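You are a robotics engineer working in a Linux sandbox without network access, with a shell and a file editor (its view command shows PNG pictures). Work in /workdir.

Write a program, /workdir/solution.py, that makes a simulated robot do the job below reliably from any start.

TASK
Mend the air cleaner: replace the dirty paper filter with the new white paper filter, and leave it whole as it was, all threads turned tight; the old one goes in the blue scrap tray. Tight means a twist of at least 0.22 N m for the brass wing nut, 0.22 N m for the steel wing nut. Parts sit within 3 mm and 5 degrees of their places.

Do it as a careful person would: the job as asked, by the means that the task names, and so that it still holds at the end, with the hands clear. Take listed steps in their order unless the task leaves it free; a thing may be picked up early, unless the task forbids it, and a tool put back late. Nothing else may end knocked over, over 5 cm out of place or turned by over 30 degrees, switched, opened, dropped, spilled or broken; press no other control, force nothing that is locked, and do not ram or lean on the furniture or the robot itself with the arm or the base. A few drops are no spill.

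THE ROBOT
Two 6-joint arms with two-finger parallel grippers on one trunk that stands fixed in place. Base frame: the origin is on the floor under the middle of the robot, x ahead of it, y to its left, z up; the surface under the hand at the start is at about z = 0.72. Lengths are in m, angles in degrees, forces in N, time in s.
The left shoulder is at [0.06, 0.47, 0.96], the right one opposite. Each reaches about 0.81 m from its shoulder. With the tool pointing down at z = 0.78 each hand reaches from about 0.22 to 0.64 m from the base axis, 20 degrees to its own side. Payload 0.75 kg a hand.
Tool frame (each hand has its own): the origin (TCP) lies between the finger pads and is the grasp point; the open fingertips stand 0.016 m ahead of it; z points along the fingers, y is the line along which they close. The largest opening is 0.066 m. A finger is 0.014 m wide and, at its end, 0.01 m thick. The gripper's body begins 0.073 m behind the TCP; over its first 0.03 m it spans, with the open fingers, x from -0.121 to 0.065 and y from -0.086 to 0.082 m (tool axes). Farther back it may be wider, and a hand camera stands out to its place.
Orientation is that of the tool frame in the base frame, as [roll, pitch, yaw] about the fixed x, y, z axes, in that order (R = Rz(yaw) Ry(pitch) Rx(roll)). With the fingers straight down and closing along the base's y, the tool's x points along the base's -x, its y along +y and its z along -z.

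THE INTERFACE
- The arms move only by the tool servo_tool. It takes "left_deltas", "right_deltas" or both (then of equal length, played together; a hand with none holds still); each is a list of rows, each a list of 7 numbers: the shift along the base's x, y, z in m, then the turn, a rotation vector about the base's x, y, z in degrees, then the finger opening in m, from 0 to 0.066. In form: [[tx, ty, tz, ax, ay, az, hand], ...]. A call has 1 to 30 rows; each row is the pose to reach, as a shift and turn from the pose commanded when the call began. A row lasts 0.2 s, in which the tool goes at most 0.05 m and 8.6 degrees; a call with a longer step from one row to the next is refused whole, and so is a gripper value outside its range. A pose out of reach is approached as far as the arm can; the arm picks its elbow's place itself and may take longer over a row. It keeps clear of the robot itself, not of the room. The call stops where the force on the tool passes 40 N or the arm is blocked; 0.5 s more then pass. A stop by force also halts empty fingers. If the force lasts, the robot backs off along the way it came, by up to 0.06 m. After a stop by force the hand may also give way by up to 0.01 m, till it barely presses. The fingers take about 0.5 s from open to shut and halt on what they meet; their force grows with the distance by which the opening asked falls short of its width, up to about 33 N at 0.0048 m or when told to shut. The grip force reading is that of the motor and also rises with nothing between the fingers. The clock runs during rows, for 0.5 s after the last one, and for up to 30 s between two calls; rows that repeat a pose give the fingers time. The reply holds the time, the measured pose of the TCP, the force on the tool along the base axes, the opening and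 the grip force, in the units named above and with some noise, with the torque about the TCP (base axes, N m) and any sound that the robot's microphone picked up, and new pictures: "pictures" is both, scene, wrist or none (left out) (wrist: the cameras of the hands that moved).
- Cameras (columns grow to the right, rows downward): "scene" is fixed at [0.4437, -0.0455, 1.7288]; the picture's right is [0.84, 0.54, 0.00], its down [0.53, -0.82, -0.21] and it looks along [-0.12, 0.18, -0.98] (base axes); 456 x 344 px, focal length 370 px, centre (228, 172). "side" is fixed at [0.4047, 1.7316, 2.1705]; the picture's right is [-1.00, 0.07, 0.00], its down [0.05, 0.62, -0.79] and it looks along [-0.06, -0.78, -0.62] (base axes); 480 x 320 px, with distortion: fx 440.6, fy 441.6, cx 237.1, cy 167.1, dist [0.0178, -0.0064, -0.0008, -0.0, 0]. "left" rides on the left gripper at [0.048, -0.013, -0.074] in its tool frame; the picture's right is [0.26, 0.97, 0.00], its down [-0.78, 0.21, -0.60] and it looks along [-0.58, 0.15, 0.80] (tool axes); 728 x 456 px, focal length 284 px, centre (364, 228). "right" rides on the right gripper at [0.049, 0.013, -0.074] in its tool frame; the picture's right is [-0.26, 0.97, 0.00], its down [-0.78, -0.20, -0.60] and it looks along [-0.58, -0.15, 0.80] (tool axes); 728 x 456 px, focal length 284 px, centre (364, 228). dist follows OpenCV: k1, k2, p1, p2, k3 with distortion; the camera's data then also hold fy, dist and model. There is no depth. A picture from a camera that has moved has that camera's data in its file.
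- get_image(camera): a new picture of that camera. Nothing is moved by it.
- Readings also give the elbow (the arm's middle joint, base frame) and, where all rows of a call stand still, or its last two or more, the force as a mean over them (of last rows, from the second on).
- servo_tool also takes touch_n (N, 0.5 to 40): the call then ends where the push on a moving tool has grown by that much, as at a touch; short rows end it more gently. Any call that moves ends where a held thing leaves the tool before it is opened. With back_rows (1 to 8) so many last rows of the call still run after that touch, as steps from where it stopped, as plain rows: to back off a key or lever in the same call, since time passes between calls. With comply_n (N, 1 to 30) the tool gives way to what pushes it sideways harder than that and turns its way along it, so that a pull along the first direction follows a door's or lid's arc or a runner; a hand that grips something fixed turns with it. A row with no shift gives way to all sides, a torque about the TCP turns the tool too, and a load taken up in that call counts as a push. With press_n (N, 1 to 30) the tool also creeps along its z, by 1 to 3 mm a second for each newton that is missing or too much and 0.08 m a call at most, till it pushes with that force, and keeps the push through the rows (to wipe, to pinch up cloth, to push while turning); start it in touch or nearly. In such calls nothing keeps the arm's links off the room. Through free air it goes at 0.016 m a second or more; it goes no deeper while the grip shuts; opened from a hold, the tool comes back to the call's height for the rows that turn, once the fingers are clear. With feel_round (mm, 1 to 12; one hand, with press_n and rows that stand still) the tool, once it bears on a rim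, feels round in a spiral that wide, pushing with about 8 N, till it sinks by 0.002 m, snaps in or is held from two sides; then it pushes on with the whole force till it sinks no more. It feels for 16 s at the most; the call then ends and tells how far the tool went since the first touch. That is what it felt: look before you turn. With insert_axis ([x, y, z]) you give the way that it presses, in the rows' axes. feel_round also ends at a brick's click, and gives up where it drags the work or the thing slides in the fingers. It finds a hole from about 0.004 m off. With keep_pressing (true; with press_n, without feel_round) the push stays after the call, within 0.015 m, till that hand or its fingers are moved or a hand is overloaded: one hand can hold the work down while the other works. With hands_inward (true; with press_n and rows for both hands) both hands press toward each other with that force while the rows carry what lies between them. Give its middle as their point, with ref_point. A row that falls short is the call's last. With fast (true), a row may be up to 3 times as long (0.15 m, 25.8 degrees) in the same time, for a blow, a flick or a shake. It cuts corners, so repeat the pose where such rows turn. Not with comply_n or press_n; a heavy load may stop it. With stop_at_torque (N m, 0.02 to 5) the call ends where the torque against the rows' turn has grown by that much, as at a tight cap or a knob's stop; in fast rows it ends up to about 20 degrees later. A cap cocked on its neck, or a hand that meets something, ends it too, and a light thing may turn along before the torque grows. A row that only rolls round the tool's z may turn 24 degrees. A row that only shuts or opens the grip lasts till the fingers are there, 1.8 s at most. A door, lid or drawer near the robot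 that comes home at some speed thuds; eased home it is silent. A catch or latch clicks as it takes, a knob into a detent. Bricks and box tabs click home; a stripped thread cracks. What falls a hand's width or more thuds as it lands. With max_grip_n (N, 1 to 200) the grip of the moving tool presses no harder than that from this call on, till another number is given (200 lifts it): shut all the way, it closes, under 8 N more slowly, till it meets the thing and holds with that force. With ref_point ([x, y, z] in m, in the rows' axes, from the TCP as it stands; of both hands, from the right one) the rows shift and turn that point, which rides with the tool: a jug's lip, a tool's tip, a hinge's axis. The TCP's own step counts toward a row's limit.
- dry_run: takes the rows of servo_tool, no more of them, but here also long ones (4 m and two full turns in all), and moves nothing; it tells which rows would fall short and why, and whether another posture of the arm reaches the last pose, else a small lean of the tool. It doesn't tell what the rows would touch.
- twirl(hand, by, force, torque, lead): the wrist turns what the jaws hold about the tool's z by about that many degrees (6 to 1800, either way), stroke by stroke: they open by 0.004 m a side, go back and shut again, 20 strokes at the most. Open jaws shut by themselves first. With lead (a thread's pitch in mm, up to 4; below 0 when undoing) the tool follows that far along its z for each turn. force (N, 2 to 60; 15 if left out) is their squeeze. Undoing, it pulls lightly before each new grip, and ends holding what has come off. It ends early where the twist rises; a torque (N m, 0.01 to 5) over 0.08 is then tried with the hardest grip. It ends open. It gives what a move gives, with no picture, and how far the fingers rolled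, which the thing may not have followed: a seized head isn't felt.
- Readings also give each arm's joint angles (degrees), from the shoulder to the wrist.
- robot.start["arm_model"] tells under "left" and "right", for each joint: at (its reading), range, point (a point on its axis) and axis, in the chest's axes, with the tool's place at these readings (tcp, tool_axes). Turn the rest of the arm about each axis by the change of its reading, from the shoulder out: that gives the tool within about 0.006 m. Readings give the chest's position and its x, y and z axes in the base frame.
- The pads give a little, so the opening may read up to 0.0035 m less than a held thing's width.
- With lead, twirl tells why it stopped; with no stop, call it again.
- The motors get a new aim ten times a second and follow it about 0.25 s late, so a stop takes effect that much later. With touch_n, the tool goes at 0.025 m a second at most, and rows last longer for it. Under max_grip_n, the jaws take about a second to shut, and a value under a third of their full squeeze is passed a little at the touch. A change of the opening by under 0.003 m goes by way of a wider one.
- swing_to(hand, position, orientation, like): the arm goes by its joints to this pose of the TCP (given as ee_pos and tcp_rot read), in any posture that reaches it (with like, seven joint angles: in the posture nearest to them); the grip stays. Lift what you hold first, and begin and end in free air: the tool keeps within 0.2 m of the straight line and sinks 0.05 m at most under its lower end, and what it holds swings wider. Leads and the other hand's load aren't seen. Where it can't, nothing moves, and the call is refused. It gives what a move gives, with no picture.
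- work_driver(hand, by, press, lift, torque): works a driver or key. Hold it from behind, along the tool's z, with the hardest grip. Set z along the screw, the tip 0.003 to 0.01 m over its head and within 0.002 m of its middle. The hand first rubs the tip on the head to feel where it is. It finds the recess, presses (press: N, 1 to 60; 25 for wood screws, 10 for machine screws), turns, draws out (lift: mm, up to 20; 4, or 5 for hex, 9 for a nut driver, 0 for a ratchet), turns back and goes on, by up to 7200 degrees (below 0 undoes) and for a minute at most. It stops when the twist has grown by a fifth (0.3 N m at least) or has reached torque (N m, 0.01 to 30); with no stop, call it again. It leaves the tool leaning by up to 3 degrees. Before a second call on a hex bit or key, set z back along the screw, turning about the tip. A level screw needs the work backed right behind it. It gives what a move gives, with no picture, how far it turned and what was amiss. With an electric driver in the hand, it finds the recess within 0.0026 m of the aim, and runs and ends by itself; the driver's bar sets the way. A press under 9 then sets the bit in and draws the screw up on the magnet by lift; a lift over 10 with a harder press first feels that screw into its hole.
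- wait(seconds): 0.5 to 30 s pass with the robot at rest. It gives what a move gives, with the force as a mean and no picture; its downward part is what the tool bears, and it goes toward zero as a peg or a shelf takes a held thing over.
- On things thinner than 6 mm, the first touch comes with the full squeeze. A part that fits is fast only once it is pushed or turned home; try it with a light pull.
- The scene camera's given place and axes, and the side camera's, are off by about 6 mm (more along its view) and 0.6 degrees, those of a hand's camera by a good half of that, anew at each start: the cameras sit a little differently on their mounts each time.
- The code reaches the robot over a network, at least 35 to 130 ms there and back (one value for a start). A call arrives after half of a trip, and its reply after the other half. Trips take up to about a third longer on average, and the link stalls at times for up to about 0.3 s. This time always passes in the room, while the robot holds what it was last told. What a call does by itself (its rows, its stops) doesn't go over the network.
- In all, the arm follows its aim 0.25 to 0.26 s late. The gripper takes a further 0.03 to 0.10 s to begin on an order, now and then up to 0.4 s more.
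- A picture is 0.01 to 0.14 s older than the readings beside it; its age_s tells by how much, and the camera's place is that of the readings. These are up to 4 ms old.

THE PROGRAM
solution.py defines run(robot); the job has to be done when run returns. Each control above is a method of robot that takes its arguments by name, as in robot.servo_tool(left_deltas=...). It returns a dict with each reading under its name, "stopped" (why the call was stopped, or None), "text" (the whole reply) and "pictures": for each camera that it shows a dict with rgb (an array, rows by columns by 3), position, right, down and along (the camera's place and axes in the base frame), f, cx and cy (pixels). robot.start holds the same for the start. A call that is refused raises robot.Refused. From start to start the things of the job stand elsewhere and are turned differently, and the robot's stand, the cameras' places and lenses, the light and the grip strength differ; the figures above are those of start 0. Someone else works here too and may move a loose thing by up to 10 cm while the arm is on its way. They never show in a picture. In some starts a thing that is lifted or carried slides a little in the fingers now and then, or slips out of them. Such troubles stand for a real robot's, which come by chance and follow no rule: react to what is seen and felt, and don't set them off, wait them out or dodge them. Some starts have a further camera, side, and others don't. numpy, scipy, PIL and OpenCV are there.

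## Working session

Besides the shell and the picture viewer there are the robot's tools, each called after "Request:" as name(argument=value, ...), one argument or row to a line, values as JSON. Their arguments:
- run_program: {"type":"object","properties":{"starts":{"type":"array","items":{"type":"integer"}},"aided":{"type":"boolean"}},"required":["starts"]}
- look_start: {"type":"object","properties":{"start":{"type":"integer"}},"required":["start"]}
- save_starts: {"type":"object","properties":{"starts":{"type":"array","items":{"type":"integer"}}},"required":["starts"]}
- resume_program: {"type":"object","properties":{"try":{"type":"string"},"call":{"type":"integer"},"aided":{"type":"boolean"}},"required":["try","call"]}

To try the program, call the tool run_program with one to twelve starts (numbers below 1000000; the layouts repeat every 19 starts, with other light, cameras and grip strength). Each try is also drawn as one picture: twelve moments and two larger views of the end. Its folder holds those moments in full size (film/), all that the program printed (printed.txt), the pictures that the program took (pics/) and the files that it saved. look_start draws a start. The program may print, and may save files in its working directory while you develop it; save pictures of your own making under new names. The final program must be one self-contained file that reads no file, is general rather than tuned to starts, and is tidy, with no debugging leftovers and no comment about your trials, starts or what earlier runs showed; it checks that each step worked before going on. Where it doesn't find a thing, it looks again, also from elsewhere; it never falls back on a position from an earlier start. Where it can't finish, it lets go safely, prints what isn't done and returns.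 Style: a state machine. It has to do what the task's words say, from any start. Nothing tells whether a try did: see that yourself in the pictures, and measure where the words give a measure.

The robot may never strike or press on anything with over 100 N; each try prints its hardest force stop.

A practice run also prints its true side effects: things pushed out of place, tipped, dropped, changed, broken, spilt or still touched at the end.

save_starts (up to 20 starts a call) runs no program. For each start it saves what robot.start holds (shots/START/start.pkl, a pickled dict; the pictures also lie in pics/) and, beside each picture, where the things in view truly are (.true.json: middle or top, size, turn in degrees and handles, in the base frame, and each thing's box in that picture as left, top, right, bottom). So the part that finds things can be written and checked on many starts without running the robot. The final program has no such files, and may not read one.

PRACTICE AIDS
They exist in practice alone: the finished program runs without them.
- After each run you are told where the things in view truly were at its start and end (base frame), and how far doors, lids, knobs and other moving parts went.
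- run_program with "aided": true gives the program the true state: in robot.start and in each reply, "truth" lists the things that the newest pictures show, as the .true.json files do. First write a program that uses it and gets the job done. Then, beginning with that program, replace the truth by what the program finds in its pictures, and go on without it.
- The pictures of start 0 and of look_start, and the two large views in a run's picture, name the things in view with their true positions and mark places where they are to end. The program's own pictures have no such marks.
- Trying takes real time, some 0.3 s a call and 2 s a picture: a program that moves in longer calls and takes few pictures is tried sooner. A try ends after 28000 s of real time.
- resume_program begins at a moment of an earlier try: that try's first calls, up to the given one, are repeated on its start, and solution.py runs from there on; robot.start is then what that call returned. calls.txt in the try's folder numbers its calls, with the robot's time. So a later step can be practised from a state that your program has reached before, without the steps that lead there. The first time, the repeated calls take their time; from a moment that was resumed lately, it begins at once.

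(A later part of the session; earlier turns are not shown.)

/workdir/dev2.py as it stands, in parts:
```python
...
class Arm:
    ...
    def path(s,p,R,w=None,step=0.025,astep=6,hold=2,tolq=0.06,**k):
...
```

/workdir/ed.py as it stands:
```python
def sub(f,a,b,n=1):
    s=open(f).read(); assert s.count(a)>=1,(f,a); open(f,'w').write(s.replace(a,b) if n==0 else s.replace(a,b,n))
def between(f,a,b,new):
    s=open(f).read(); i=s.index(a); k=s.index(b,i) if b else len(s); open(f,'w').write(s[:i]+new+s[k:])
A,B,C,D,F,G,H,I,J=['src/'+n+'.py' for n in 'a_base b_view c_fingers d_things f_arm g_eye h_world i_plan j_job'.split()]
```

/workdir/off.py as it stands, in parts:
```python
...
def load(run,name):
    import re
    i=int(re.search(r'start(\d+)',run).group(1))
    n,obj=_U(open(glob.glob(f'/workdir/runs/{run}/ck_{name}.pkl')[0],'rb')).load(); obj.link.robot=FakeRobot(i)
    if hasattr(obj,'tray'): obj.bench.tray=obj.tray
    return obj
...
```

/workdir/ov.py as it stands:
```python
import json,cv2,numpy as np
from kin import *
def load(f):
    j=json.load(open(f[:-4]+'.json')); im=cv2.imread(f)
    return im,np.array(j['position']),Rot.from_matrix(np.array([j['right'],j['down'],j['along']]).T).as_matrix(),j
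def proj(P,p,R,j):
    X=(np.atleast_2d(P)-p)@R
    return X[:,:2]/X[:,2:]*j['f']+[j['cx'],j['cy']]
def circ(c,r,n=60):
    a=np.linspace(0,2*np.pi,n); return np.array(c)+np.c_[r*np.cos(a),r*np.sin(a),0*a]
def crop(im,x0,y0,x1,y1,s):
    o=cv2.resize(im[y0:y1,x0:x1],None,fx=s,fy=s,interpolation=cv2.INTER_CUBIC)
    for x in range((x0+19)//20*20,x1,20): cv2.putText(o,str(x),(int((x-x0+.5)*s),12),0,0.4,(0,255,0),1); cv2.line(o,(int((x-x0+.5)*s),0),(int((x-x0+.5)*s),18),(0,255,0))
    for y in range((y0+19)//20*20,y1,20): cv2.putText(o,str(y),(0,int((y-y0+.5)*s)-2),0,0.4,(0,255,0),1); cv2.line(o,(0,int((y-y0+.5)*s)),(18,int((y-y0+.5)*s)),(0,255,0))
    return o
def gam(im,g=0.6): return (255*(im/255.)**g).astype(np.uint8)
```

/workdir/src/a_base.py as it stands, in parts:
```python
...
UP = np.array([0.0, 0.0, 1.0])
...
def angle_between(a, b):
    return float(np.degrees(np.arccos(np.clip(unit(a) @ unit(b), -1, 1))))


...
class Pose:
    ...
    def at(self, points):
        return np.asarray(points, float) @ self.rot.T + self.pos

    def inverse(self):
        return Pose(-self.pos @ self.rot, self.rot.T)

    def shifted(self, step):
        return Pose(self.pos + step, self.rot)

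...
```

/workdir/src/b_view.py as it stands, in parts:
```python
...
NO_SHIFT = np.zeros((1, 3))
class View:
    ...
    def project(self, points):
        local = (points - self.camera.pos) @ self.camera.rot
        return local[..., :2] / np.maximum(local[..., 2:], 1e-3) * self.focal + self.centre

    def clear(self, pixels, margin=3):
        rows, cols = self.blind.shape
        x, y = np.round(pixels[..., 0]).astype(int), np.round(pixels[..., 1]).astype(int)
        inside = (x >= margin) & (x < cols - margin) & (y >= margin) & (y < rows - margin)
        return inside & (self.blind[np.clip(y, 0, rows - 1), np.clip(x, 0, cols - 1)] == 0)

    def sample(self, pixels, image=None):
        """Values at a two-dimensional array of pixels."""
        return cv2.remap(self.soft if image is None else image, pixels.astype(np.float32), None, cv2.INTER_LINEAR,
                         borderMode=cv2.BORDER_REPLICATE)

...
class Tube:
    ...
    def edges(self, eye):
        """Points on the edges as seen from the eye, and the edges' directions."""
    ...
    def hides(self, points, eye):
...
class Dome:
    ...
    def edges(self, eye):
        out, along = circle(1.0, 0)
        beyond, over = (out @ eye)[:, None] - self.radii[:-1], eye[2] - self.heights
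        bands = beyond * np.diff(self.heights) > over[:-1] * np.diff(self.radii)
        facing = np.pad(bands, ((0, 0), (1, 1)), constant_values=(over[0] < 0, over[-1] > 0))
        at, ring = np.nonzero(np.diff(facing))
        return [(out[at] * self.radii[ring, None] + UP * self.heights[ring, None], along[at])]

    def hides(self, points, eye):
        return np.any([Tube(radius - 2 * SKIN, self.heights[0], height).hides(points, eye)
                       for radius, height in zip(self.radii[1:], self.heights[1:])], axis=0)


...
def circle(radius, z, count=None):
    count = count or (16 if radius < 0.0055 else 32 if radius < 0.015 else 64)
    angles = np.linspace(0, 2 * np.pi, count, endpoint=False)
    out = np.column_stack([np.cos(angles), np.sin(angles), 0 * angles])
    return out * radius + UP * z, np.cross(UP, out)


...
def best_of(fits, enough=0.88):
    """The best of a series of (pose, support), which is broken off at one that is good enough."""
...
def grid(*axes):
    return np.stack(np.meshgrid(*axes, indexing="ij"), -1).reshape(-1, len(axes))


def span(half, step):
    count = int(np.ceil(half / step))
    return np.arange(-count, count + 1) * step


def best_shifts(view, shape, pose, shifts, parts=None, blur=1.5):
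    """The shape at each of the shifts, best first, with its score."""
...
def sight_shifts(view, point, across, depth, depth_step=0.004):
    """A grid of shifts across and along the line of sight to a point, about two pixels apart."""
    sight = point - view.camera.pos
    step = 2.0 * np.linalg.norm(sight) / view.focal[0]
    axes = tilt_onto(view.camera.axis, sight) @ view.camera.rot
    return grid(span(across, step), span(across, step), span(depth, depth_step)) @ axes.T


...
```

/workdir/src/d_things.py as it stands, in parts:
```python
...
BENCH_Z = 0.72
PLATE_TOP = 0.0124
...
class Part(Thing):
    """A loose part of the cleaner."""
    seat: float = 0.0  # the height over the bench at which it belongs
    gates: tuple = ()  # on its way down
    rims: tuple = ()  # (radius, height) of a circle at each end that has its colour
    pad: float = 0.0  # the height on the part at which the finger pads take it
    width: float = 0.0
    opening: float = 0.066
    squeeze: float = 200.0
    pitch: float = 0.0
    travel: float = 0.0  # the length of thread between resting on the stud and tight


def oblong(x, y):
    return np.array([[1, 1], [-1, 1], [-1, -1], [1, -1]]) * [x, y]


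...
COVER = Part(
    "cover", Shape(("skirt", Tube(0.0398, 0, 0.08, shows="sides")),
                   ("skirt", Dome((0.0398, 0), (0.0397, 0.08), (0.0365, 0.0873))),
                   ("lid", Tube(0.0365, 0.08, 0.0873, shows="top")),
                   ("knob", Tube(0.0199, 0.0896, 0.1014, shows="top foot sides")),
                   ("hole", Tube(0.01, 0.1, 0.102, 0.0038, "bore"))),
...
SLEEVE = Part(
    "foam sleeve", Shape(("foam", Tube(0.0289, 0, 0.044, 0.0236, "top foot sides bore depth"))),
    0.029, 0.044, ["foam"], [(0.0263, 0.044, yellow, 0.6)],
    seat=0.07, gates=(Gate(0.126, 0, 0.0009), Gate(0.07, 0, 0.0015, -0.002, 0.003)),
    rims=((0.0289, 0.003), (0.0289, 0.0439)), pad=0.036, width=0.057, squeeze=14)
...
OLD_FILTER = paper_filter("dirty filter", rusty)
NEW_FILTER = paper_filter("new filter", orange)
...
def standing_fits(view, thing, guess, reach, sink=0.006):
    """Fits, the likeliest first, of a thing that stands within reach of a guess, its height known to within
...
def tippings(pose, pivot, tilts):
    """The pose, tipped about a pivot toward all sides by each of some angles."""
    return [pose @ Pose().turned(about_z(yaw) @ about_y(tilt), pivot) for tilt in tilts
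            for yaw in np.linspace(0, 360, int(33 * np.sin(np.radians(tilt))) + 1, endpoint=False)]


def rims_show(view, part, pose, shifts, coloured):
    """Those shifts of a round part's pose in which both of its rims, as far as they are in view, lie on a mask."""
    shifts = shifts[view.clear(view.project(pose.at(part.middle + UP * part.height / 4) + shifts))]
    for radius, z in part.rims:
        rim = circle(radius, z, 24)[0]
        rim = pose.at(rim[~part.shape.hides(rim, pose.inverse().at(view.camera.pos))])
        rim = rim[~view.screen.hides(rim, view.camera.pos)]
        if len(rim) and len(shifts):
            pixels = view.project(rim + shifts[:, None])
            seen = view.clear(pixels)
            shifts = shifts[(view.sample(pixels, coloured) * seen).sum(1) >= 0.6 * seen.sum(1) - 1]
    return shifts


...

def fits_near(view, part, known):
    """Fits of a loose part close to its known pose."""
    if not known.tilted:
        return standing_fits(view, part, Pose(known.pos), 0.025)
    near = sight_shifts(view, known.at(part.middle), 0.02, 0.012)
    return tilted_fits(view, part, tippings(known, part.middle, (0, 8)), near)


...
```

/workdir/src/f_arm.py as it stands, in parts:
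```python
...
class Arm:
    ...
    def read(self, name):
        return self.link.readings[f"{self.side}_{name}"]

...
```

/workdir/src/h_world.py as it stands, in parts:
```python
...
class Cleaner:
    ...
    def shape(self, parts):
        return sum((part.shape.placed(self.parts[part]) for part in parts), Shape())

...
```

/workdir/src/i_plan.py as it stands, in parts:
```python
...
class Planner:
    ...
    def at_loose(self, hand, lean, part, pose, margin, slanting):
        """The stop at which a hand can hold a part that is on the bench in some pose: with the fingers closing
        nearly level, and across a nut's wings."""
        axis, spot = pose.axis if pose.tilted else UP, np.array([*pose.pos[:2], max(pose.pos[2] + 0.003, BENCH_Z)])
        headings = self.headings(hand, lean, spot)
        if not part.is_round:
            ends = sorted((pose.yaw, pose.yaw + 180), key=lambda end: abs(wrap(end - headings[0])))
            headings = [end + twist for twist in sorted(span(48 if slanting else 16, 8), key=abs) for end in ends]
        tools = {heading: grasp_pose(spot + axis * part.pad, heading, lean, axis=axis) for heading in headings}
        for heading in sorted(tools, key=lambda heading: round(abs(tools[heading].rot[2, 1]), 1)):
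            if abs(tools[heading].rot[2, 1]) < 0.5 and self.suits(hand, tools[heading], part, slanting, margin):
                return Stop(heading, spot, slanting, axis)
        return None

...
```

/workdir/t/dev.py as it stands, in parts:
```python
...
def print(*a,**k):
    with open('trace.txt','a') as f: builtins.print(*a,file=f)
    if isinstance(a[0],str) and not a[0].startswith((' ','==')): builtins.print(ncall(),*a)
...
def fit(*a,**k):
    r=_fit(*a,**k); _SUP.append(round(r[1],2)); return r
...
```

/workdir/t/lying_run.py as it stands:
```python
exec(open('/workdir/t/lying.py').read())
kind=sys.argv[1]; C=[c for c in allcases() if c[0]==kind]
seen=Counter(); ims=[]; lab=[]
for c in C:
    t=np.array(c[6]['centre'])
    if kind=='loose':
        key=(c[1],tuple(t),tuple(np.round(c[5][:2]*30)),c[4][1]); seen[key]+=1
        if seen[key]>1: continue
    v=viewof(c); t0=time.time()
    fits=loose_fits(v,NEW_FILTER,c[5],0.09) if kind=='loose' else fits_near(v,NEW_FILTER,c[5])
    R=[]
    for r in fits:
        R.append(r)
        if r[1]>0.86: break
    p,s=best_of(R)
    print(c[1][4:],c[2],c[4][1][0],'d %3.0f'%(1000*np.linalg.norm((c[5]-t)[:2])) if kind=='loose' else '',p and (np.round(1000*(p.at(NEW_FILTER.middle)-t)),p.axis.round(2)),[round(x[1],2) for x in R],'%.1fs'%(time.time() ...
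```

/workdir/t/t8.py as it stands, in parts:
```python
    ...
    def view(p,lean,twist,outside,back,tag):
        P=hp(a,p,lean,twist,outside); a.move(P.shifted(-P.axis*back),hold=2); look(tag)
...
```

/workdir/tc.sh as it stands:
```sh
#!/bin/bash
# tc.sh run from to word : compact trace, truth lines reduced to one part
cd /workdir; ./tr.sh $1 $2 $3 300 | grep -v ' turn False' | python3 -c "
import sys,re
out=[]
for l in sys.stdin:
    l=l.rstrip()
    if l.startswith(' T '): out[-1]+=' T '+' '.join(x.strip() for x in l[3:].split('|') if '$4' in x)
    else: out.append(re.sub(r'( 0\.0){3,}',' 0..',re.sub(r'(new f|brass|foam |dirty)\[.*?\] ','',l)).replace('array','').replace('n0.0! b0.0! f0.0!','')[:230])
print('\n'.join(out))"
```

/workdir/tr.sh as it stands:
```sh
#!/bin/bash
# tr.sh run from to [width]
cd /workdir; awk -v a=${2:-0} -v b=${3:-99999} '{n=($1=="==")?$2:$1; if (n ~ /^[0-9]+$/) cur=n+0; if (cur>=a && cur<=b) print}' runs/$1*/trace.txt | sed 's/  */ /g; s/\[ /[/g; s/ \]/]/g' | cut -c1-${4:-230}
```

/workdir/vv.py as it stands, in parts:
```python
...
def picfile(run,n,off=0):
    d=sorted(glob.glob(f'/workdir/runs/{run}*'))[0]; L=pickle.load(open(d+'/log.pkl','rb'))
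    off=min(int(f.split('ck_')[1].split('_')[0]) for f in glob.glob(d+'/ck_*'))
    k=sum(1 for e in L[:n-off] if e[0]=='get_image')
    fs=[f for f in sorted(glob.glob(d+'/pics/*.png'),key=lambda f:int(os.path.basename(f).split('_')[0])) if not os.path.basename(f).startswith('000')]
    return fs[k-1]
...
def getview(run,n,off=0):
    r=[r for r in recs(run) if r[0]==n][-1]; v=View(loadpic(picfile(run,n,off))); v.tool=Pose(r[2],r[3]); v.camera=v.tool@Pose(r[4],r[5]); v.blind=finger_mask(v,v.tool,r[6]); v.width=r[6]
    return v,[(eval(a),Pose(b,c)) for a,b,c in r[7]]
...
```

View /workdir/tmp/a.png

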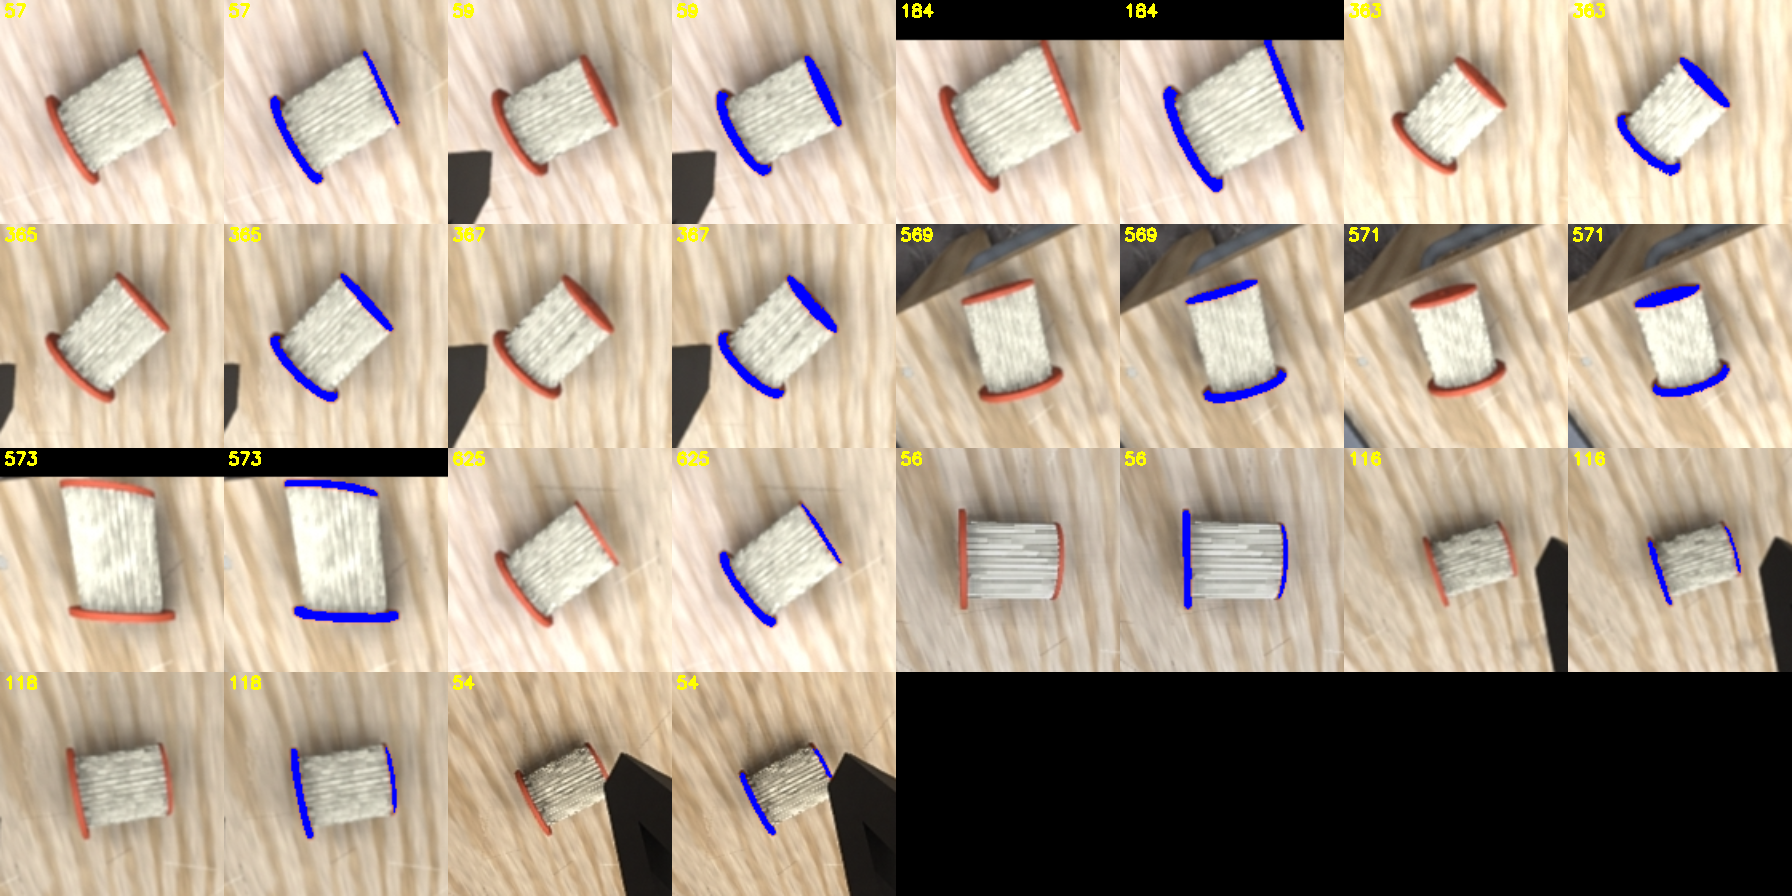

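```bash
cd /workdir && python3 - <<'EOF'
from ed import *
between(D,"def rims_show","def fits_near",'''def rim_shares(view, part, pose, shifts, mask):
    """For each shift of a round part's pose, the lesser share of its two rims that lies on a mask. Only what is
    in view counts."""
    shares = []
    for radius, z in part.rims:
        rim = circle(radius, z, 24)[0]
        showing = ~part.shape.hides(rim, pose.inverse().at(view.camera.pos))
        pixels = view.project(pose.at(rim) + shifts[:, None])
        seen = view.clear(pixels) & showing & ~view.screen.hides(pose.at(rim), view.camera.pos)
        shares.append(((view.sample(pixels, mask) * seen).sum(1) + 1) / (seen.sum(1) + 1))
    return np.min(shares, axis=0)


def tilted_fits(view, part, guesses, shifts):
    """Fits, the likeliest first, of a round part from some poses that are each tried with all the shifts."""
    colour = part.paints[0][2]
    mask = cv2.dilate(colour(*np.moveaxis(view.soft, -1, 0)).astype(np.uint8), np.ones((5, 5), np.uint8))
    near_mask, starts = cv2.distanceTransform(1 - mask, cv2.DIST_L2, 3), []
    for guess in guesses:
        pixels = view.project(guess.at([[0, 0, z] for _, z in part.rims]) + shifts[:, None])
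        size = part.radius * view.focal[0] / np.linalg.norm(guess.at(part.middle) - view.camera.pos)
        likely = shifts[view.clear(pixels).any(1) & (view.sample(pixels, near_mask) < 1.3 * size).all(1)]
        if len(likely) and len(likely := likely[rim_shares(view, part, guess, likely, mask) > 0.5]):
            ranked, scores = best_shifts(view, part.shape, guess, likely)
            starts.append((scores[0], guess.shifted(ranked[0])))
    for _, start in sorted(starts, key=lambda entry: -entry[0])[:12]:
        pose, support = fit(view, part.shape, start, part.middle, 0.008, (6, 6, 0), (5, 4, 3, 2, 2))
        yield pose, support * min(1, 0.15 + rim_shares(view, part, pose, NO_SHIFT, mask)[0])


def loose_fits(view, part, point, reach):
    """Fits of a part that stands, leans or lies within reach of a point on the bench."""
    foot = Pose([*point[:2], BENCH_Z])
    yield from standing_fits(view, part, foot.shifted(UP * PLATE_TOP / 2), reach, 0.008)
    if part.is_round:
        guesses = [guess.shifted(UP * part.depth_of(guess))
                   for guess in tippings(foot, part.middle, (15, 30, 45, 60, 76, 93))]
        yield from tilted_fits(view, part, guesses, grid(span(reach, 0.003), span(reach, 0.003), [0]))


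''')
sub(D,"    travel: float = 0.0  # the length of thread between resting on the stud and tight\n",'''    travel: float = 0.0  # the length of thread between resting on the stud and tight

    def depth_of(self, pose):
        """How far the part would reach into the bench in a pose."""
        return BENCH_Z - pose.at(np.vstack([self.shape.edges(UP)[0], circle(self.radius, 0)[0]]))[:, 2].min()
''')
sub(I,"axis, spot = pose.axis if pose.tilted else UP, np.array([*pose.pos[:2], max(pose.pos[2] + 0.003, BENCH_Z)])","axis, spot = pose.axis if pose.tilted else UP, pose.pos + UP * max(0.003, part.depth_of(pose))")
sub(D,"near = sight_shifts(view, known.at(part.middle), 0.02, 0.012)","near = sight_shifts(view, known.at(part.middle), 0.03, 0.012)")
EOF
(python3 t/lying_run.py loose > tmp/l1.txt &  python3 t/lying_run.py bench > tmp/l2.txt; wait); sed 's/array//g' tmp/l1.txt | grep -v "None \[\]" | cut -c1-160;  sed 's/array//g' tmp/l2.txt | awk '{print}' | cut -c1-130 | sed -n '1,10p;19,27p;42,60p'; ./tc.sh 051_start0 288 345 white | grep -v inspect | sed 's/| base.*//' | cut -c1-150;  ./tc.sh 051_start0 470 612 white | grep -v "inspect\|loose\|crooked\|bears" | sed 's/| base.*//' | cut -c1-150
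```

```text
start0 57 l d  15 (([ 2., -0., -2.]), ([-0.16,  0.98, -0.08])) [0.71, 0.46, 0.4, 0.87] 4.1s
start0 59 l d  43 (([ 0., -2., -4.]), ([-0.15,  0.98, -0.11])) [0.74, 0.5, 0.43, 0.35, 0.4, 0.39, 0.4, 0.56, 0.44, 0.31, 0.49, 0.41] 5.7s
start0 184 l d  32 (([ 2.,  2., -3.]), ([-0.15,  0.98, -0.09])) [0.78, 0.66, 0.4, 0.65, 0.59, 0.77, 0.64, 0.54, 0.48, 0.32, 0.39, 0.55] 2.6s
start0 363 l d  33 (([ 3., -5., -9.]), ([-0.62,  0.79, -0.06])) [0.75, 0.49, 0.43, 0.75, 0.45, 0.33, 0.47, 0.48, 0.37, 0.49, 0.36, 0.38] 3.1s
start0 365 l d  21 (([  2.,  -3., -10.]), ([-0.62,  0.79, -0.05])) [0.79, 0.48, 0.79, 0.52, 0.44, 0.54, 0.51, 0.4, 0.44, 0.43, 0.41, 0.42] 2.7s
start0 367 l d  39 (([ 2., -4., -9.]), ([-0.61,  0.79, -0.05])) [0.72, 0.53, 0.14, 0.74, 0.43, 0.49, 0.33, 0.32, 0.4, 0.28, 0.4, 0.35] 2.8s
start0 569 l d  11 (([  5.,  -3., -10.]), ([-0.98,  0.2 , -0.05])) [0.83, 0.84, 0.49, 0.59, 0.38, 0.42, 0.33, 0.3, 0.4, 0.4, 0.36, 0.46] 2.2s
start0 571 l d  30 (([ 1., -3., -4.]), ([-0.97,  0.2 , -0.12])) [0.8, 0.48, 0.48, 0.8, 0.41, 0.5, 0.33, 0.39, 0.37, 0.33, 0.39, 0.37] 2.5s
start0 573 l d 113 (([-2.,  2., -1.]), ([-0.97,  0.19, -0.12])) [0.38, 0.84, 0.46, 0.48, 0.44, 0.48, 0.61, 0.43, 0.37, 0.35, 0.54, 0.41] 2.0s
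start0 625 l d   9 (([  5.,  -4., -15.]), ([-0.26,  0.96, -0.1 ])) [0.74, 0.82, 0.59, 0.47, 0.5, 0.47, 0.43, 0.33, 0.4, 0.33, 0.32] 2.5s
start2 56 l d  10 (([ 0., -0.,  0.]), ([ 0.24,  0.96, -0.1 ])) [0.96] 1.8s
start4 116 l d 111 (([-13.,  12.,  -5.]), ([ 0.05, -1.  ,  0.02])) [0.55, 0.37, 0.5, 0.48, 0.42, 0.29] 1.1s
start4 118 l d   2 (([  8.,   2., -15.]), ([ 0.01,  0.99, -0.11])) [0.52, 0.6, 0.53, 0.81, 0.54, 0.35, 0.6, 0.43, 0.42, 0.32, 0.36, 0.33] 2.4s
start17 58 r d 920 (([-329., -981.,   12.]), ([0., 0., 1.])) [0.44] 0.7s
start17 60 r d 930 (([-345., -972.,   24.]), ([-0.03,  0.01,  1.  ])) [0.51, 0.41, 0.18, 0.22, 0.27, 0.24, 0.25, 0.29, 0.21, 0.26, 0.21, 0.31, 0.19, 0.24] 1.1s
start17 69 r d 130 (([-36., -68.,  16.]), ([-0.06,  0.73,  0.68])) [0.34, 0.16, 0.42, 0.41, 0.46, 0.36, 0.36, 0.51, 0.32, 0.35, 0.44, 0.44] 0.9s
start0 98 l  (([-5., -3., -4.]), ([-0.15,  0.99, -0.09])) [0.81, 0.53, 0.82, 0.58, 0.58, 0.82] 3.8s
start0 100 l  (([-4., -3., -4.]), ([-0.15,  0.99, -0.09])) [0.78, 0.56, 0.78, 0.54, 0.66, 0.4] 2.3s
start0 191 l  (([-6., -4., -4.]), ([-0.15,  0.98, -0.09])) [0.88] 3.4s
start0 193 l  (([-5., -4., -4.]), ([-0.15,  0.98, -0.09])) [0.87] 1.5s
start0 195 l  (([-5., -3., -4.]), ([-0.15,  0.98, -0.1 ])) [0.91] 1.8s
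start0 224 l  (([-2., -0., -4.]), ([-0.14,  0.99, -0.02])) [0.55, 0.47, 0.54, 0.64, 0.65, 0.33] 1.4s
start0 226 l  (([-2., -3., -8.]), ([-0.11,  0.99, -0.12])) [0.56, 0.71, 0.33, 0.37, 0.32, 0.5] 1.4s
 288 bench (([571.8, 73.9, 745.7]), -82) [-0.15 0.98 -0.1] 0.89 T white [573 108] z-11 t96 
 290 bench TROUBLE 0.48 0.4 T white [573 108] z-11 t96 
PICK_UP: the new filter is not where it was
== 290 RECOVER new filter sim 622 real 982
 291 grip (0.066,) w 0.0657 f 0.0
 293 grip (0.066,) w 0.0657 f 0.0
== 294 SURVEY new filter sim 627 real 986
 308 loose left at [266.5 90.5 720.] None
 310 loose left at [566.2 92.9 720.] (([578.4, 73. , 733.5]), ([-0.14, 0.99, -0.09])) 0.73 0.59 0.54 0.55 0.53 0.47 0.39
 312 loose left at [580. 150. 720.] (([578.3, 76.7, 745.9]), ([-0.14, 0.98, -0.11])) 0.73 0.71 0.51 0.53 0.54 0.5 0.43 0.45
 314 loose left at [601.9 122.5 720.] (([581.1, 76.3, 736.4]), ([-0.16, 0.99, -0.04])) 0.81 0.59 0.58 0.5 0.43 0.44 0.4 0.43
 316 loose left at [394.6 328.5 720.] None
 318 loose left at [401.9 49.4 718.7] None
 318 search new filter (([581.1, 76.3, 736.4]), ([-0.16, 0.99, -0.04]), -82) T white [573 108] z-11 t96 
== 318 CHOOSE new filter sim 679 real 1069
 plan left lean 35 take -77 [0.5811 0.0763 0.7394] slanting leave 104 None
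== 318 PICK_UP new filter sim 679 real 1071
 321 bench (([571. , 73.8, 745.5]), -81) [-0.15 0.98 -0.1] 0.88 T white [573 108] z-11 t96 
 323 bench (([571.8, 73.9, 745.9]), -81) [-0.15 0.98 -0.1] 0.91 T white [573 108] z-11 t96 
 325 bench (([572.2, 74.1, 746.]), -81) [-0.15 0.98 -0.1] 0.91 T white [573 108] z-11 t96 
 325 trim 0 rounds left [0. 0.2 0.3]
 330 slide True off [0.2 0.4 -1.2] F [-11.6, 4.9, 7.1]
 334 trim 4 rounds left [1.4 0.2 0.4]
 335 grip (0, 16) w 0.0441 f 15.9
 338 hold [-30.4 0.5 52.] ax [32.9 -0.5] w 0.0441 H0.92/1 T white [564 146] z10 t96 
CYCLE new filter 1 ok in 303 calls
 341 grip (0.066,) w 0.0658 f 0.1
== 341 RECOVER new filter sim 715 real 1110
 342 grip (0.066,) w 0.0658 f 0.0
 344 grip (0.066,) w 0.0658 f 0.1
== 345 SURVEY new filter sim 720 real 1114
 471 search new filter (([473.7, 267.3, 745.9]), ([-0.6 , 0.79, -0.11]), -58) T white [455 292] z-13 t96 
== 471 CHOOSE new filter sim 1019 real 1542
 plan left lean -60 take 124 [0.4737 0.2673 0.7489] slanting leave -83 [0.55 0.085 0.72]
== 471 PICK_UP new filter sim 1019 real 1547
 474 bench (([467.1, 263.7, 746.2]), -58) [-0.6 0.8 -0.12] 0.85 T white [455 292] z-13 t96 
 476 bench (([467.2, 263.4, 746.2]), -58) [-0.6 0.8 -0.11] 0.66 0.82 T white [455 292] z-13 t96 
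 478 bench (([469.7, 261.7, 744.4]), -59) [-0.6 0.8 -0.1] 0.64 0.47 0.4 T white [455 292] z-13 t96 
 480 trim 2 rounds left [2.2 0.7 0.4]
 485 slide True off [0.8 -1.5 0.9] F [-5.9, 2.8, 5.8]
 486 trim 1 rounds left [1.6 0. 0.5]
 487 grip (0, 16) w 0.0438 f 15.9
 490 hold [48.3 -1.6 33.7] ax [-49.7 2.6] w 0.0438 H0.82/24 T white [443 305] z16 t96 
== 490 SET_DOWN new filter sim 1055 real 1596
 494 hold [48.1 -3.1 30.2] ax [-50.8 2.3] w 0.0437 H0.82/24 T white [550 90] z55 t2 
 498 slide True off [-0.3 0.5 -2.3] F [-10.6, 5.5, 5.2] h 13.3
 504 slide False off [1.4 -0.1 16.8] F [-11.4, 4.7, 8.6] h 0.5
 506 grip (0.066,) w 0.0658 f 0.1
== 507 SURVEY new filter sim 1100 real 1652
 523 search new filter (([558.1, 87.9, 716.]), ([-0. , -0.01, 1.]), 0) T white [556 88] z0 t0 
== 523 CHOOSE new filter sim 1132 real 1693
 plan left lean 20 take 103 [0.5581 0.0879 0.72] leave 104 None
== 523 PICK_UP new filter sim 1132 real 1694
 526 bench (([556.5, 89.5, 715.8]), 0) 0.98 T white [556 88] z0 t0 
 528 bench (([555.9, 89.3, 716.2]), 0) 0.98 T white [556 88] z0 t0 
 530 bench (([555.5, 88.9, 716.4]), 0) 0.94 T white [556 88] z0 t0 
 533 trim 3 rounds left [4. 0.5 0.5]
 535 slide True off [0.4 -1.3 1.] F [-4.8, 3.2, 3.2]
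 540 trim 5 rounds left [1.1 0.3 0.5]
 541 grip (0, 16) w 0.0436 f 16.0
 544 hold [-16.7 -0.9 58.4] ax [19. 1.] w 0.0436 H0.92/1 T white [555 88] z23 t0 
CYCLE new filter 2 ok in 203 calls
 547 grip (0.066,) w 0.0655 f 0.2
== 547 RECOVER new filter sim 1168 real 1740
 548 grip (0.066,) w 0.0655 f 0.1
 550 grip (0.066,) w 0.0655 f 0.1
== 551 SURVEY new filter sim 1172 real 1745
 573 search new filter (([345. , 241.2, 748.]), ([-0.97, 0.19, -0.12]), -15) T white [318 245] z-13 t96 
== 573 CHOOSE new filter sim 1221 real 1825
 plan left lean 100 take -4 [0.345 0.2412 0.751] slanting leave -77 [0.5578 0.1013 0.751]
== 573 PICK_UP new filter sim 1221 real 1829
 575 bench (([347.9, 238.1, 746.9]), -15) [-0.97 0.2 -0.11] 0.84 T white [318 245] z-13 t96 
 577 bench (([347.8, 237.8, 746.8]), -15) [-0.97 0.21 -0.11] 0.82 T white [318 245] z-13 t96 
 579 bench (([348.2, 237.8, 747.2]), -15) [-0.97 0.2 -0.11] 0.8 T white [318 245] z-13 t96 
 579 trim 0 rounds left [0. 0.6 0.]
 584 slide True off [1.3 -1.8 1.5] F [-5.5, 5.6, 4.5]
 586 trim 2 rounds left [0.6 0.5 0.4]
 587 grip (0, 16) w 0.0444 f 15.7
 590 hold [-52.8 2.2 -0.6] ax [56.3 -2.] w 0.0444 H0.75/24 T white [322 247] z16 t96 
== 590 SET_DOWN new filter sim 1246 real 1867
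 593 hold [-52.8 2.2 -0.5] ax [56.3 -2.1] w 0.0444 H0.75/24 T white [549 132] z39 t96 
 597 slide True off [-1.8 1.5 -2.6] F [-15.5, 11.3, 3.0] h 41.6
 606 slide False off [2.3 -0.9 14.1] F [-8.6, 6.3, 9.8] h 27.0
 608 grip (0.066,) w 0.0655 f 0.1
== 609 SURVEY new filter sim 1290 real 1926Traceback (most recent call last):
  File "/workdir/t/lying_run.py", line 12, in <module>
    for r in fits:
             ^^^^
  File "<string>", line 696, in tilted_fits
  File "<string>", line 141, in sample
cv2.error: OpenCV(4.12.0) /io/opencv/modules/imgproc/src/imgwarp.cpp:1713: error: (-215:Assertion failed) dst.cols < SHRT_MAX && dst.rows < SHRT_MAX && src.cols < SHRT_MAX && src.rows < SHRT_MAX in function 'remap'
```

```bash
cd /workdir && python3 - <<'EOF'
from ed import *
sub(D,"    near = sight_shifts(view, known.at(part.middle), 0.03, 0.012)\n","    middle = known.at(part.middle)\n    near = sight_shifts(view, middle, 0.17 * np.linalg.norm(middle - view.camera.pos), 0.012)\n")
EOF
ls t/; grep -l "fell.pkl" t/*.py *.py; cat t/refind2.py 2>/dev/null | head -40; grep -c "crooked" runs/04[0379]*/trace.txt | grep -v ":0"; grep -h "crooked.* True" runs/04[0379]*/trace.txt | cut -c1-120 | head -30
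```

```text
aside.py
aside2.py
basemv.py
brk.py
cock.py
cock2.py
cock3.py
cover.py
cover2.py
dev.py
drift.py
drift2.py
drop.py
expo.py
expo2.py
handshape.py
leans.py
lo.py
lying.py
lying2.py
lying_run.py
mapt.py
moved.py
obl.py
p63.py
p63b.py
p70.py
p70b.py
p71.py
p_reset.py
pl2.py
plans.py
puts.py
q71.py
ref.py
refind.py
refind2.py
refind3.py
rise.py
scr.py
seat.py
seq.py
slv.py
t1.py
t10.py
t11.py
t12.py
t2.py
t3.py
t4.py
t5.py
t6.py
t7.py
t8.py
t9.py
topple.py
undo.py
uns.py
unsall.py
yawt.py
zz.py
t/drop.py
# held-part inspects: compare search orders against the truth
import sys,re,time
sys.path.insert(0,'/workdir')
exec(open('/workdir/t/refind.py').read().split("runs=sorted")[0])
runs=sorted(os.path.basename(d) for p in sys.argv[2:] for d in glob.glob(f'/workdir/runs/{p}*'))
lim=float(sys.argv[1])
TN={'steel wing nut':'steel','brass wing nut':'brass','cover':'cover','foam sleeve':'foam','dirty filter':'dirty','new filter':'white'}
for run in runs:
    lines=open(f'/workdir/runs/{run}/trace.txt').read().split('\n')
    for n,r,prev,s0,s1,ok,nums in cases(run):
        i=max(i for i,l in enumerate(lines) if l.startswith(f' {n} inspect'))
        if 'HELD' not in lines[i] or n-prev[0]>14 or (ok=='ok' and len(nums)<=5 and max(nums[-2:])>lim): continue
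        items=[(eval(a),Pose(b,c)) for a,b,c in r[7]]; tool=Pose(r[2],r[3]); part,H=items[-1]
        m=re.search(TN[part.name]+r'@\[(.*?)\] z(\d+) t(\d+)',lines[i+1])
        if not m or part is COVER: continue
        v,_=getview(run,n); sh=np.array([0.06,0.47*(1 if r[1]=='left' else -1),0.96]); az=about_z(bearing(tool.pos-sh))
        tool0=Pose(tool.pos,turn(az@s0)@turn(az@s1).T@tool.rot); v.camera=tool0@Pose(r[4],r[5]); H=tool0@tool.inverse()@H
        v=v.behind(part.shape,H)
        c=Cleaner(); c.parts={p:items[0][1].inverse()@P for p,P in items[1:-1]}; c.pose=Pose(prev[7][0][1],prev[7][0][2])
        th=c.thing; firm,top=set(th.shape.names)-{"wings","foam"},UP*th.height
        def off(P): 
            q=P.inverse().at(H.at(part.middle)); return (about_z(P.yaw)@q*1000)[:2].round(1)
        A=best_of(locate(v,th.shape,c.pose,top,0.008,1.5,firm),0.8); B=fit(v,th.shape,c.pose,top,0.004,(0.75,0.75,1.5),(4,3,2,2),firm); C=best_of(locate(v,th.shape,c.pose,top,0.008,3,firm,th.rings),0.8)
        print(run[4:],n,TN[part.name],'T',m[1],'z',m[2],'t',m[3],'|',*[f"{k} {s:.2f} {off(P) if P else ''}" for k,(P,s) in zip(('narrow','prior','rings'),(A,B,C))],flush=True)
runs/040_start87/trace.txt:1
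runs/040_start90/trace.txt:1
runs/047_start53/trace.txt:2
runs/047_start71/trace.txt:2
runs/049_start169/trace.txt:1
runs/049_start183/trace.txt:2
runs/049_start71/trace.txt:1
```

```bash
cd /workdir && python3 t/lying_run.py bench | sed 's/array//g' | cut -c1-130 | sed -n '5,10p;19,27p;42,60p'
```

```text
start0 195 l  (([-5., -3., -4.]), ([-0.15,  0.98, -0.1 ])) [0.91] 1.4s
start0 224 l  (([-2., -0., -4.]), ([-0.14,  0.99, -0.02])) [0.55, 0.47, 0.54, 0.64, 0.65, 0.33] 1.5s
start0 226 l  (([-2., -3., -8.]), ([-0.11,  0.99, -0.12])) [0.56, 0.71, 0.33, 0.37, 0.32, 0.5] 1.6s
start0 228 l  (([-1.,  0., -6.]), ([-0.14,  0.98, -0.17])) [0.45, 0.65, 0.39, 0.48, 0.39, 0.41] 1.8s
start0 230 l  (([-2., -0., -3.]), ([-0.15,  0.98, -0.12])) [0.81, 0.52, 0.55, 0.8, 0.3, 0.41] 1.6s
start0 253 l  (([-6., -4., -4.]), ([-0.15,  0.98, -0.1 ])) [0.88] 1.7s
start0 401 l  (([-6., -7., -1.]), ([-0.6 ,  0.8 , -0.09])) [0.8, 0.8, 0.54, 0.79, 0.51, 0.53] 1.5s
start0 474 l  (([-6., -4., -3.]), ([-0.6 ,  0.79, -0.11])) [0.83, 0.28, 0.53, 0.5, 0.43, 0.45] 1.8s
start0 476 l  (([-6., -5., -3.]), ([-0.6 ,  0.8 , -0.11])) [0.81, 0.66, 0.46, 0.36, 0.37, 0.27] 1.6s
start0 478 l  (([-5., -4., -2.]), ([-0.59,  0.8 , -0.11])) [0.73, 0.7, 0.37, 0.32, 0.38, 0.48] 1.7s
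start0 575 l  (([ 4., -2., -8.]), ([-0.97,  0.21, -0.09])) [0.69, 0.63, 0.68, 0.65, 0.45, 0.44] 1.6s
start0 577 l  (([ 1., -1., -2.]), ([-0.97,  0.21, -0.11])) [0.82, 0.61, 0.64, 0.66, 0.37, 0.43] 1.7s
start0 579 l  (([ 1., -1., -2.]), ([-0.97,  0.2 , -0.11])) [0.8, 0.29, 0.33, 0.49, 0.42, 0.36] 1.8s
start2 59 l  (([ 7.,  3., -7.]), ([ 0.23,  0.97, -0.05])) [0.88] 1.6s
start2 61 l  (([ 7.,  2., -6.]), ([ 0.23,  0.97, -0.04])) [0.93] 1.5s
start4 121 l  (([14., -3.,  9.]), ([ 0.01,  0.99, -0.11])) [0.9] 1.2s
start4 154 l  (([14., -3.,  9.]), ([ 0.01,  0.99, -0.11])) [0.87] 1.1s
start4 156 l  (([12., -3.,  8.]), ([ 0.02,  0.99, -0.11])) [0.89] 1.4s
start4 234 l  (([14., -3.,  9.]), ([ 0.01,  0.99, -0.11])) [0.88] 1.2s
start4 236 l  (([13., -3.,  9.]), ([ 0.02,  0.99, -0.11])) [0.91] 1.4s
start4 263 l  (([14., -3.,  9.]), ([ 0.01,  0.99, -0.11])) [0.89] 1.2s
start4 297 l  (([14., -3.,  9.]), ([ 0.01,  0.99, -0.11])) [0.9] 1.2s
start4 299 l  (([14., -4.,  7.]), ([-0.04,  0.99, -0.11])) [0.56, 0.69, 0.59, 0.61, 0.53, 0.39] 1.6s
start4 322 l  (([15., -3.,  9.]), ([ 0.01,  0.99, -0.11])) [0.93] 1.0s
start4 355 l  (([14., -3.,  9.]), ([ 0.01,  0.99, -0.11])) [0.89] 1.3s
start4 357 l  (([14., -5.,  6.]), ([-0.05,  0.99, -0.1 ])) [0.56, 0.7, 0.66, 0.14, 0.5, 0.35] 1.6s
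start17 204 l  (([-12.,  -6.,  -6.]), ([-0.05,  0.99, -0.11])) [0.77, 0.6, 0.4, 0.43, 0.37, 0.38] 1.6s
start17 234 l  (([-13.,  -5.,  -5.]), ([-0.06,  0.99, -0.09])) [0.57, 0.4, 0.45, 0.78, 0.38, 0.39] 1.5s
start17 305 l  None [] 1.0s
start17 345 l  (([ -8., -54.,   6.]), ([-0.03,  1.  , -0.09])) [0.44, 0.38] 0.7s
```

```bash
cd /workdir && cat t/lo.py t/cock3.py; cat > t/fell2.py <<'EOF'
# fallen parts of run 031: fits from above, and false fits of every round part on those pictures
exec(open('/workdir/vv.py').read().split("if __name__")[0])
if len(sys.argv)>1: exec(open('/workdir/old/src_v1/d_things.py').read())
P={p.name:p for p in (COVER,SLEEVE,OLD_FILTER,NEW_FILTER)}
for d in sorted(glob.glob('/workdir/runs/031_*')):
    if not os.path.exists(d+'/fell.pkl'): continue
    run=os.path.basename(d); done=set()
    for name,ns,n,t in pickle.load(open(d+'/fell.pkl','rb')):
        if name not in P or ns in done: continue
        done.add(ns); c=np.array(t['centre'])
        if c[2]>0.8: continue
        v,_=getview(run,n); out=[]
        for part in P.values():
            p,s=best_of(loose_fits(v,part,c+[0.02,-0.02,0],0.09),0.86)
            if part.name==name: print(run[4:],n,name,'tilt',t['tilt'],'->',p and (np.round(1000*(p.at(part.middle)-c)),round(angle_between(p.axis,UP))),round(s,2),end=' ')
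            else: out.append(f"{part.name[:5]} {s:.2f}"+(f" {np.round(1000*(p.at(part.middle)-c))}" if s>0.66 else ''))
        print('| others',', '.join(out),flush=True)
EOF
(python3 t/fell2.py > tmp/l1.txt & python3 t/fell2.py old > tmp/l2.txt; wait); sed 's/array//g' tmp/l1.txt; echo OLD; sed 's/array//g' tmp/l2.txt
```

```text
exec(open('/workdir/vv.py').read().split("if __name__")[0])
import time
j=load('035_start42','128_CHOOSE'); j.bench.standing.pop(COVER)
sc=View(loadpic(picfile('035',108))); sc.camera=j.first_scene.camera
print([p.round(3) for p in j.bench.changes(j.first_scene,sc,j.cleaner.pose.pos)])
ims=[]
for n,pt in ((119,[0.45,0.22]),(128,[0.45,0.2]),(128,[0.394,0.046]),(112,[0.45,0.22])):
    v,_=getview('035',n); t=time.time(); R=list(loose_fits(v,COVER,np.array(pt),0.09)); P,s=best_of(R,2); print(n,[round(float(s),2) for _,s in R],P.at(COVER.middle),P.axis,f'{time.time()-t:.0f}s'); ims.append(draw(v,[(COVER,P)],None,1))
cv2.imwrite('tmp/a.png',mont(ims,2,list('abcd')))
exec(open('/workdir/vv.py').read().split("if __name__")[0])
import re
class FH:
    def __init__(s,v): s.v=v
    def look(s): return s.v
for name in sys.argv[1:]:
  part={'cover':COVER,'foam':SLEEVE,'white':NEW_FILTER,'brass':BRASS_NUT,'steel':STEEL_NUT}[name]; R=[]
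  for d in sorted(glob.glob('runs/04[037]_start*')+glob.glob('runs/039_start*')):
    run=os.path.basename(d); T=open(d+'/trace.txt').read()
    for m in re.finditer(r'== (\d+) CHECK %s.*?\n(.*?) (\d+) bears %s (.*?)\n'%(part.name,part.name),T,re.S):
        n=int(m[3]); t=re.search(name+r'@[^|]*',m[2])
        try: v,items=getview(run,n)
        except Exception as e: print(run,e); continue
        job=load(run,f'{m[1]}_CHECK'); c=job.cleaner; c.pose=items[0][1]
        for p,P in items[1:]:
            if p in c.parts: c.parts[p]=c.pose.inverse()@P
        c.inspect=lambda h: None
        ok=c.bears(FH(v),part); pos=(c.parts[part].pos*1000-UP*part.seat*1000).round(1) if ok else None
        if not ok or not c.seats(part) or abs(pos[2])>1.1 or not t or ' t0' not in t[0]: print(run[:4]+run[9:],re.sub(r'\s+',' ',m[4])[:27].ljust(27),ok,ok and c.seats(part),pos,ok and round(angle_between(c.parts[part].axis,UP),1),'|',t and t[0],flush=True)
        else: R.append(pos)
  R=np.array(R); print(name,len(R),R.mean(0),R.std(0),np.hypot(*R.T[:2]).max())
OLDTraceback (most recent call last):
  File "/workdir/t/fell2.py", line 12, in <module>
    v,_=getview(run,n); out=[]
        ~~~~~~~^^^^^^^
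  File "<string>", line 16, in getview
  File "<string>", line 11, in picfile
IndexError: list index out of range
Traceback (most recent call last):
  File "/workdir/t/fell2.py", line 12, in <module>
    v,_=getview(run,n); out=[]
        ~~~~~~~^^^^^^^
  File "<string>", line 16, in getview
  File "<string>", line 11, in picfile
IndexError: list index out of range
```

```bash
cd /workdir && sed -i "s|^    k=sum(1 for e in L\[:n-off\]|    if run.startswith('031'): off=0\n    k=sum(1 for e in L[:n-off]|" vv.py && (python3 t/fell2.py > tmp/l1.txt & python3 t/fell2.py old > tmp/l2.txt; wait); sed 's/array//g' tmp/l1.txt; echo OLD; sed 's/array//g' tmp/l2.txt
```

```text
OLDTraceback (most recent call last):
  File "/workdir/t/fell2.py", line 12, in <module>
    v,_=getview(run,n); out=[]
        ~~~~~~~^^^^^^^
  File "<string>", line 17, in getview
  File "<string>", line 12, in picfile
IndexError: list index out of range
Traceback (most recent call last):
  File "/workdir/t/fell2.py", line 12, in <module>
    v,_=getview(run,n); out=[]
        ~~~~~~~^^^^^^^
  File "<string>", line 17, in getview
  File "<string>", line 12, in picfile
IndexError: list index out of range
```

```bash
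cd /workdir && ls runs/031_start39 runs/031_start39/pics | head -40; du -sh runs/031_start39; ls -d runs/*/pics | head -30 | tr '\n' ' '; df -h /workdir | tail -1
```

```text
runs/031_start39:
calls.txt
ck_0_SURVEY.pkl
ck_103_SET_DOWN.pkl
ck_105_RECOVER.pkl
ck_112_CHOOSE.pkl
ck_112_GRASP.pkl
ck_124_LIFT_OFF.pkl
ck_12_CHOOSE.pkl
ck_12_GRASP.pkl
ck_146_SET_DOWN.pkl
ck_148_RECOVER.pkl
ck_155_CHOOSE.pkl
ck_155_GRASP.pkl
ck_167_UNSCREW.pkl
ck_198_LIFT_OFF.pkl
ck_209_SET_DOWN.pkl
ck_211_RECOVER.pkl
ck_216_CHOOSE.pkl
ck_216_GRASP.pkl
ck_228_LIFT_OFF.pkl
ck_22_UNSCREW.pkl
ck_249_SET_DOWN.pkl
ck_251_RECOVER.pkl
ck_256_CHOOSE.pkl
ck_256_PICK_UP.pkl
ck_259_RECOVER.pkl
ck_262_SURVEY.pkl
ck_274_RECOVER.pkl
ck_277_SURVEY.pkl
ck_288_RECOVER.pkl
ck_291_SURVEY.pkl
ck_302_RECOVER.pkl
ck_305_SURVEY.pkl
ck_316_RECOVER.pkl
ck_319_SURVEY.pkl
ck_330_RECOVER.pkl
ck_333_SURVEY.pkl
ck_57_LIFT_OFF.pkl
ck_62_SET_DOWN.pkl
69M	runs/031_start39
runs/032_start38/pics runs/032_start39/pics runs/032_start40/pics runs/032_start42/pics runs/032_start43/pics runs/032_start44/pics runs/032_start53/pics runs/033_start42/pics runs/034_start42/pics runs/035_start42/pics runs/036_start42/pics runs/037_start42/pics runs/038_start42/pics runs/038_start53/pics runs/039_start57/pics runs/039_start58/pics runs/039_start63/pics runs/039_start66/pics runs/039_start70/pics runs/039_start71/pics runs/039_start72/pics runs/039_start74/pics runs/040_start79/pics runs/040_start83/pics runs/040_start84/pics runs/040_start87/pics runs/040_start89/pics runs/040_start90/pics runs/040_start92/pics runs/040_start94/pics /dev/vda        252G   17G   65G  21% /ls: cannot access 'runs/031_start39/pics': No such file or directory
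```

```bash
cd /workdir && ls runs/032_start39 | grep -v ck_; ls runs/032_start39/pics | wc -l; for r in runs/03[2-8]_*; do echo "$r: $(grep -c ' loose ' $r/trace.txt) loose, $(grep -c '^FELL' $r/trace.txt) fell, $(grep -c 'crooked.*True' $r/trace.txt) crooked, $(ls $r/pics | wc -l) pics"; done; grep -h "^FELL" runs/032*/trace.txt | cut -c1-150 | head -30; sed -n 1,12p runs/032_start39/trace.txt | cut -c1-200
```

```text
calls.txt
film
film.png
pics
printed.txt
ref.pkl
solution.py
10
runs/032_start38:  loose,  fell,  crooked, 10 pics
runs/032_start39:  loose,  fell,  crooked, 10 pics
runs/032_start40:  loose,  fell,  crooked, 10 pics
runs/032_start42:  loose,  fell,  crooked, 10 pics
runs/032_start43:  loose,  fell,  crooked, 10 pics
runs/032_start44:  loose,  fell,  crooked, 10 pics
runs/032_start53:  loose,  fell,  crooked, 10 pics
runs/033_start42: 0 loose, 0 fell, 0 crooked, 2 pics
runs/034_start42: 0 loose, 0 fell, 1 crooked, 70 pics
runs/035_start42: 6 loose, 0 fell, 0 crooked, 50 pics
runs/036_start42: 2 loose, 0 fell, 0 crooked, 48 pics
runs/037_start42: 0 loose, 0 fell, 0 crooked, 10 pics
runs/038_start42: 1 loose, 0 fell, 0 crooked, 30 pics
runs/038_start53: 1 loose, 0 fell, 0 crooked, 30 picsgrep: runs/032_start38/trace.txt: No such file or directory
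grep: runs/032_start38/trace.txt: No such file or directory
grep: runs/032_start38/trace.txt: No such file or directory
grep: runs/032_start39/trace.txt: No such file or directory
grep: runs/032_start39/trace.txt: No such file or directory
grep: runs/032_start39/trace.txt: No such file or directory
grep: runs/032_start40/trace.txt: No such file or directory
grep: runs/032_start40/trace.txt: No such file or directory
grep: runs/032_start40/trace.txt: No such file or directory
grep: runs/032_start42/trace.txt: No such file or directory
grep: runs/032_start42/trace.txt: No such file or directory
grep: runs/032_start42/trace.txt: No such file or directory
grep: runs/032_start43/trace.txt: No such file or directory
grep: runs/032_start43/trace.txt: No such file or directory
grep: runs/032_start43/trace.txt: No such file or directory
grep: runs/032_start44/trace.txt: No such file or directory
grep: runs/032_start44/trace.txt: No such file or directory
grep: runs/032_start44/trace.txt: No such file or directory
grep: runs/032_start53/trace.txt: No such file or directory
grep: runs/032_start53/trace.txt: No such file or directory
grep: runs/032_start53/trace.txt: No such file or directory
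grep: runs/032*/trace.txt: No such file or directory
sed: can't read runs/032_start39/trace.txt: No such file or directory
```

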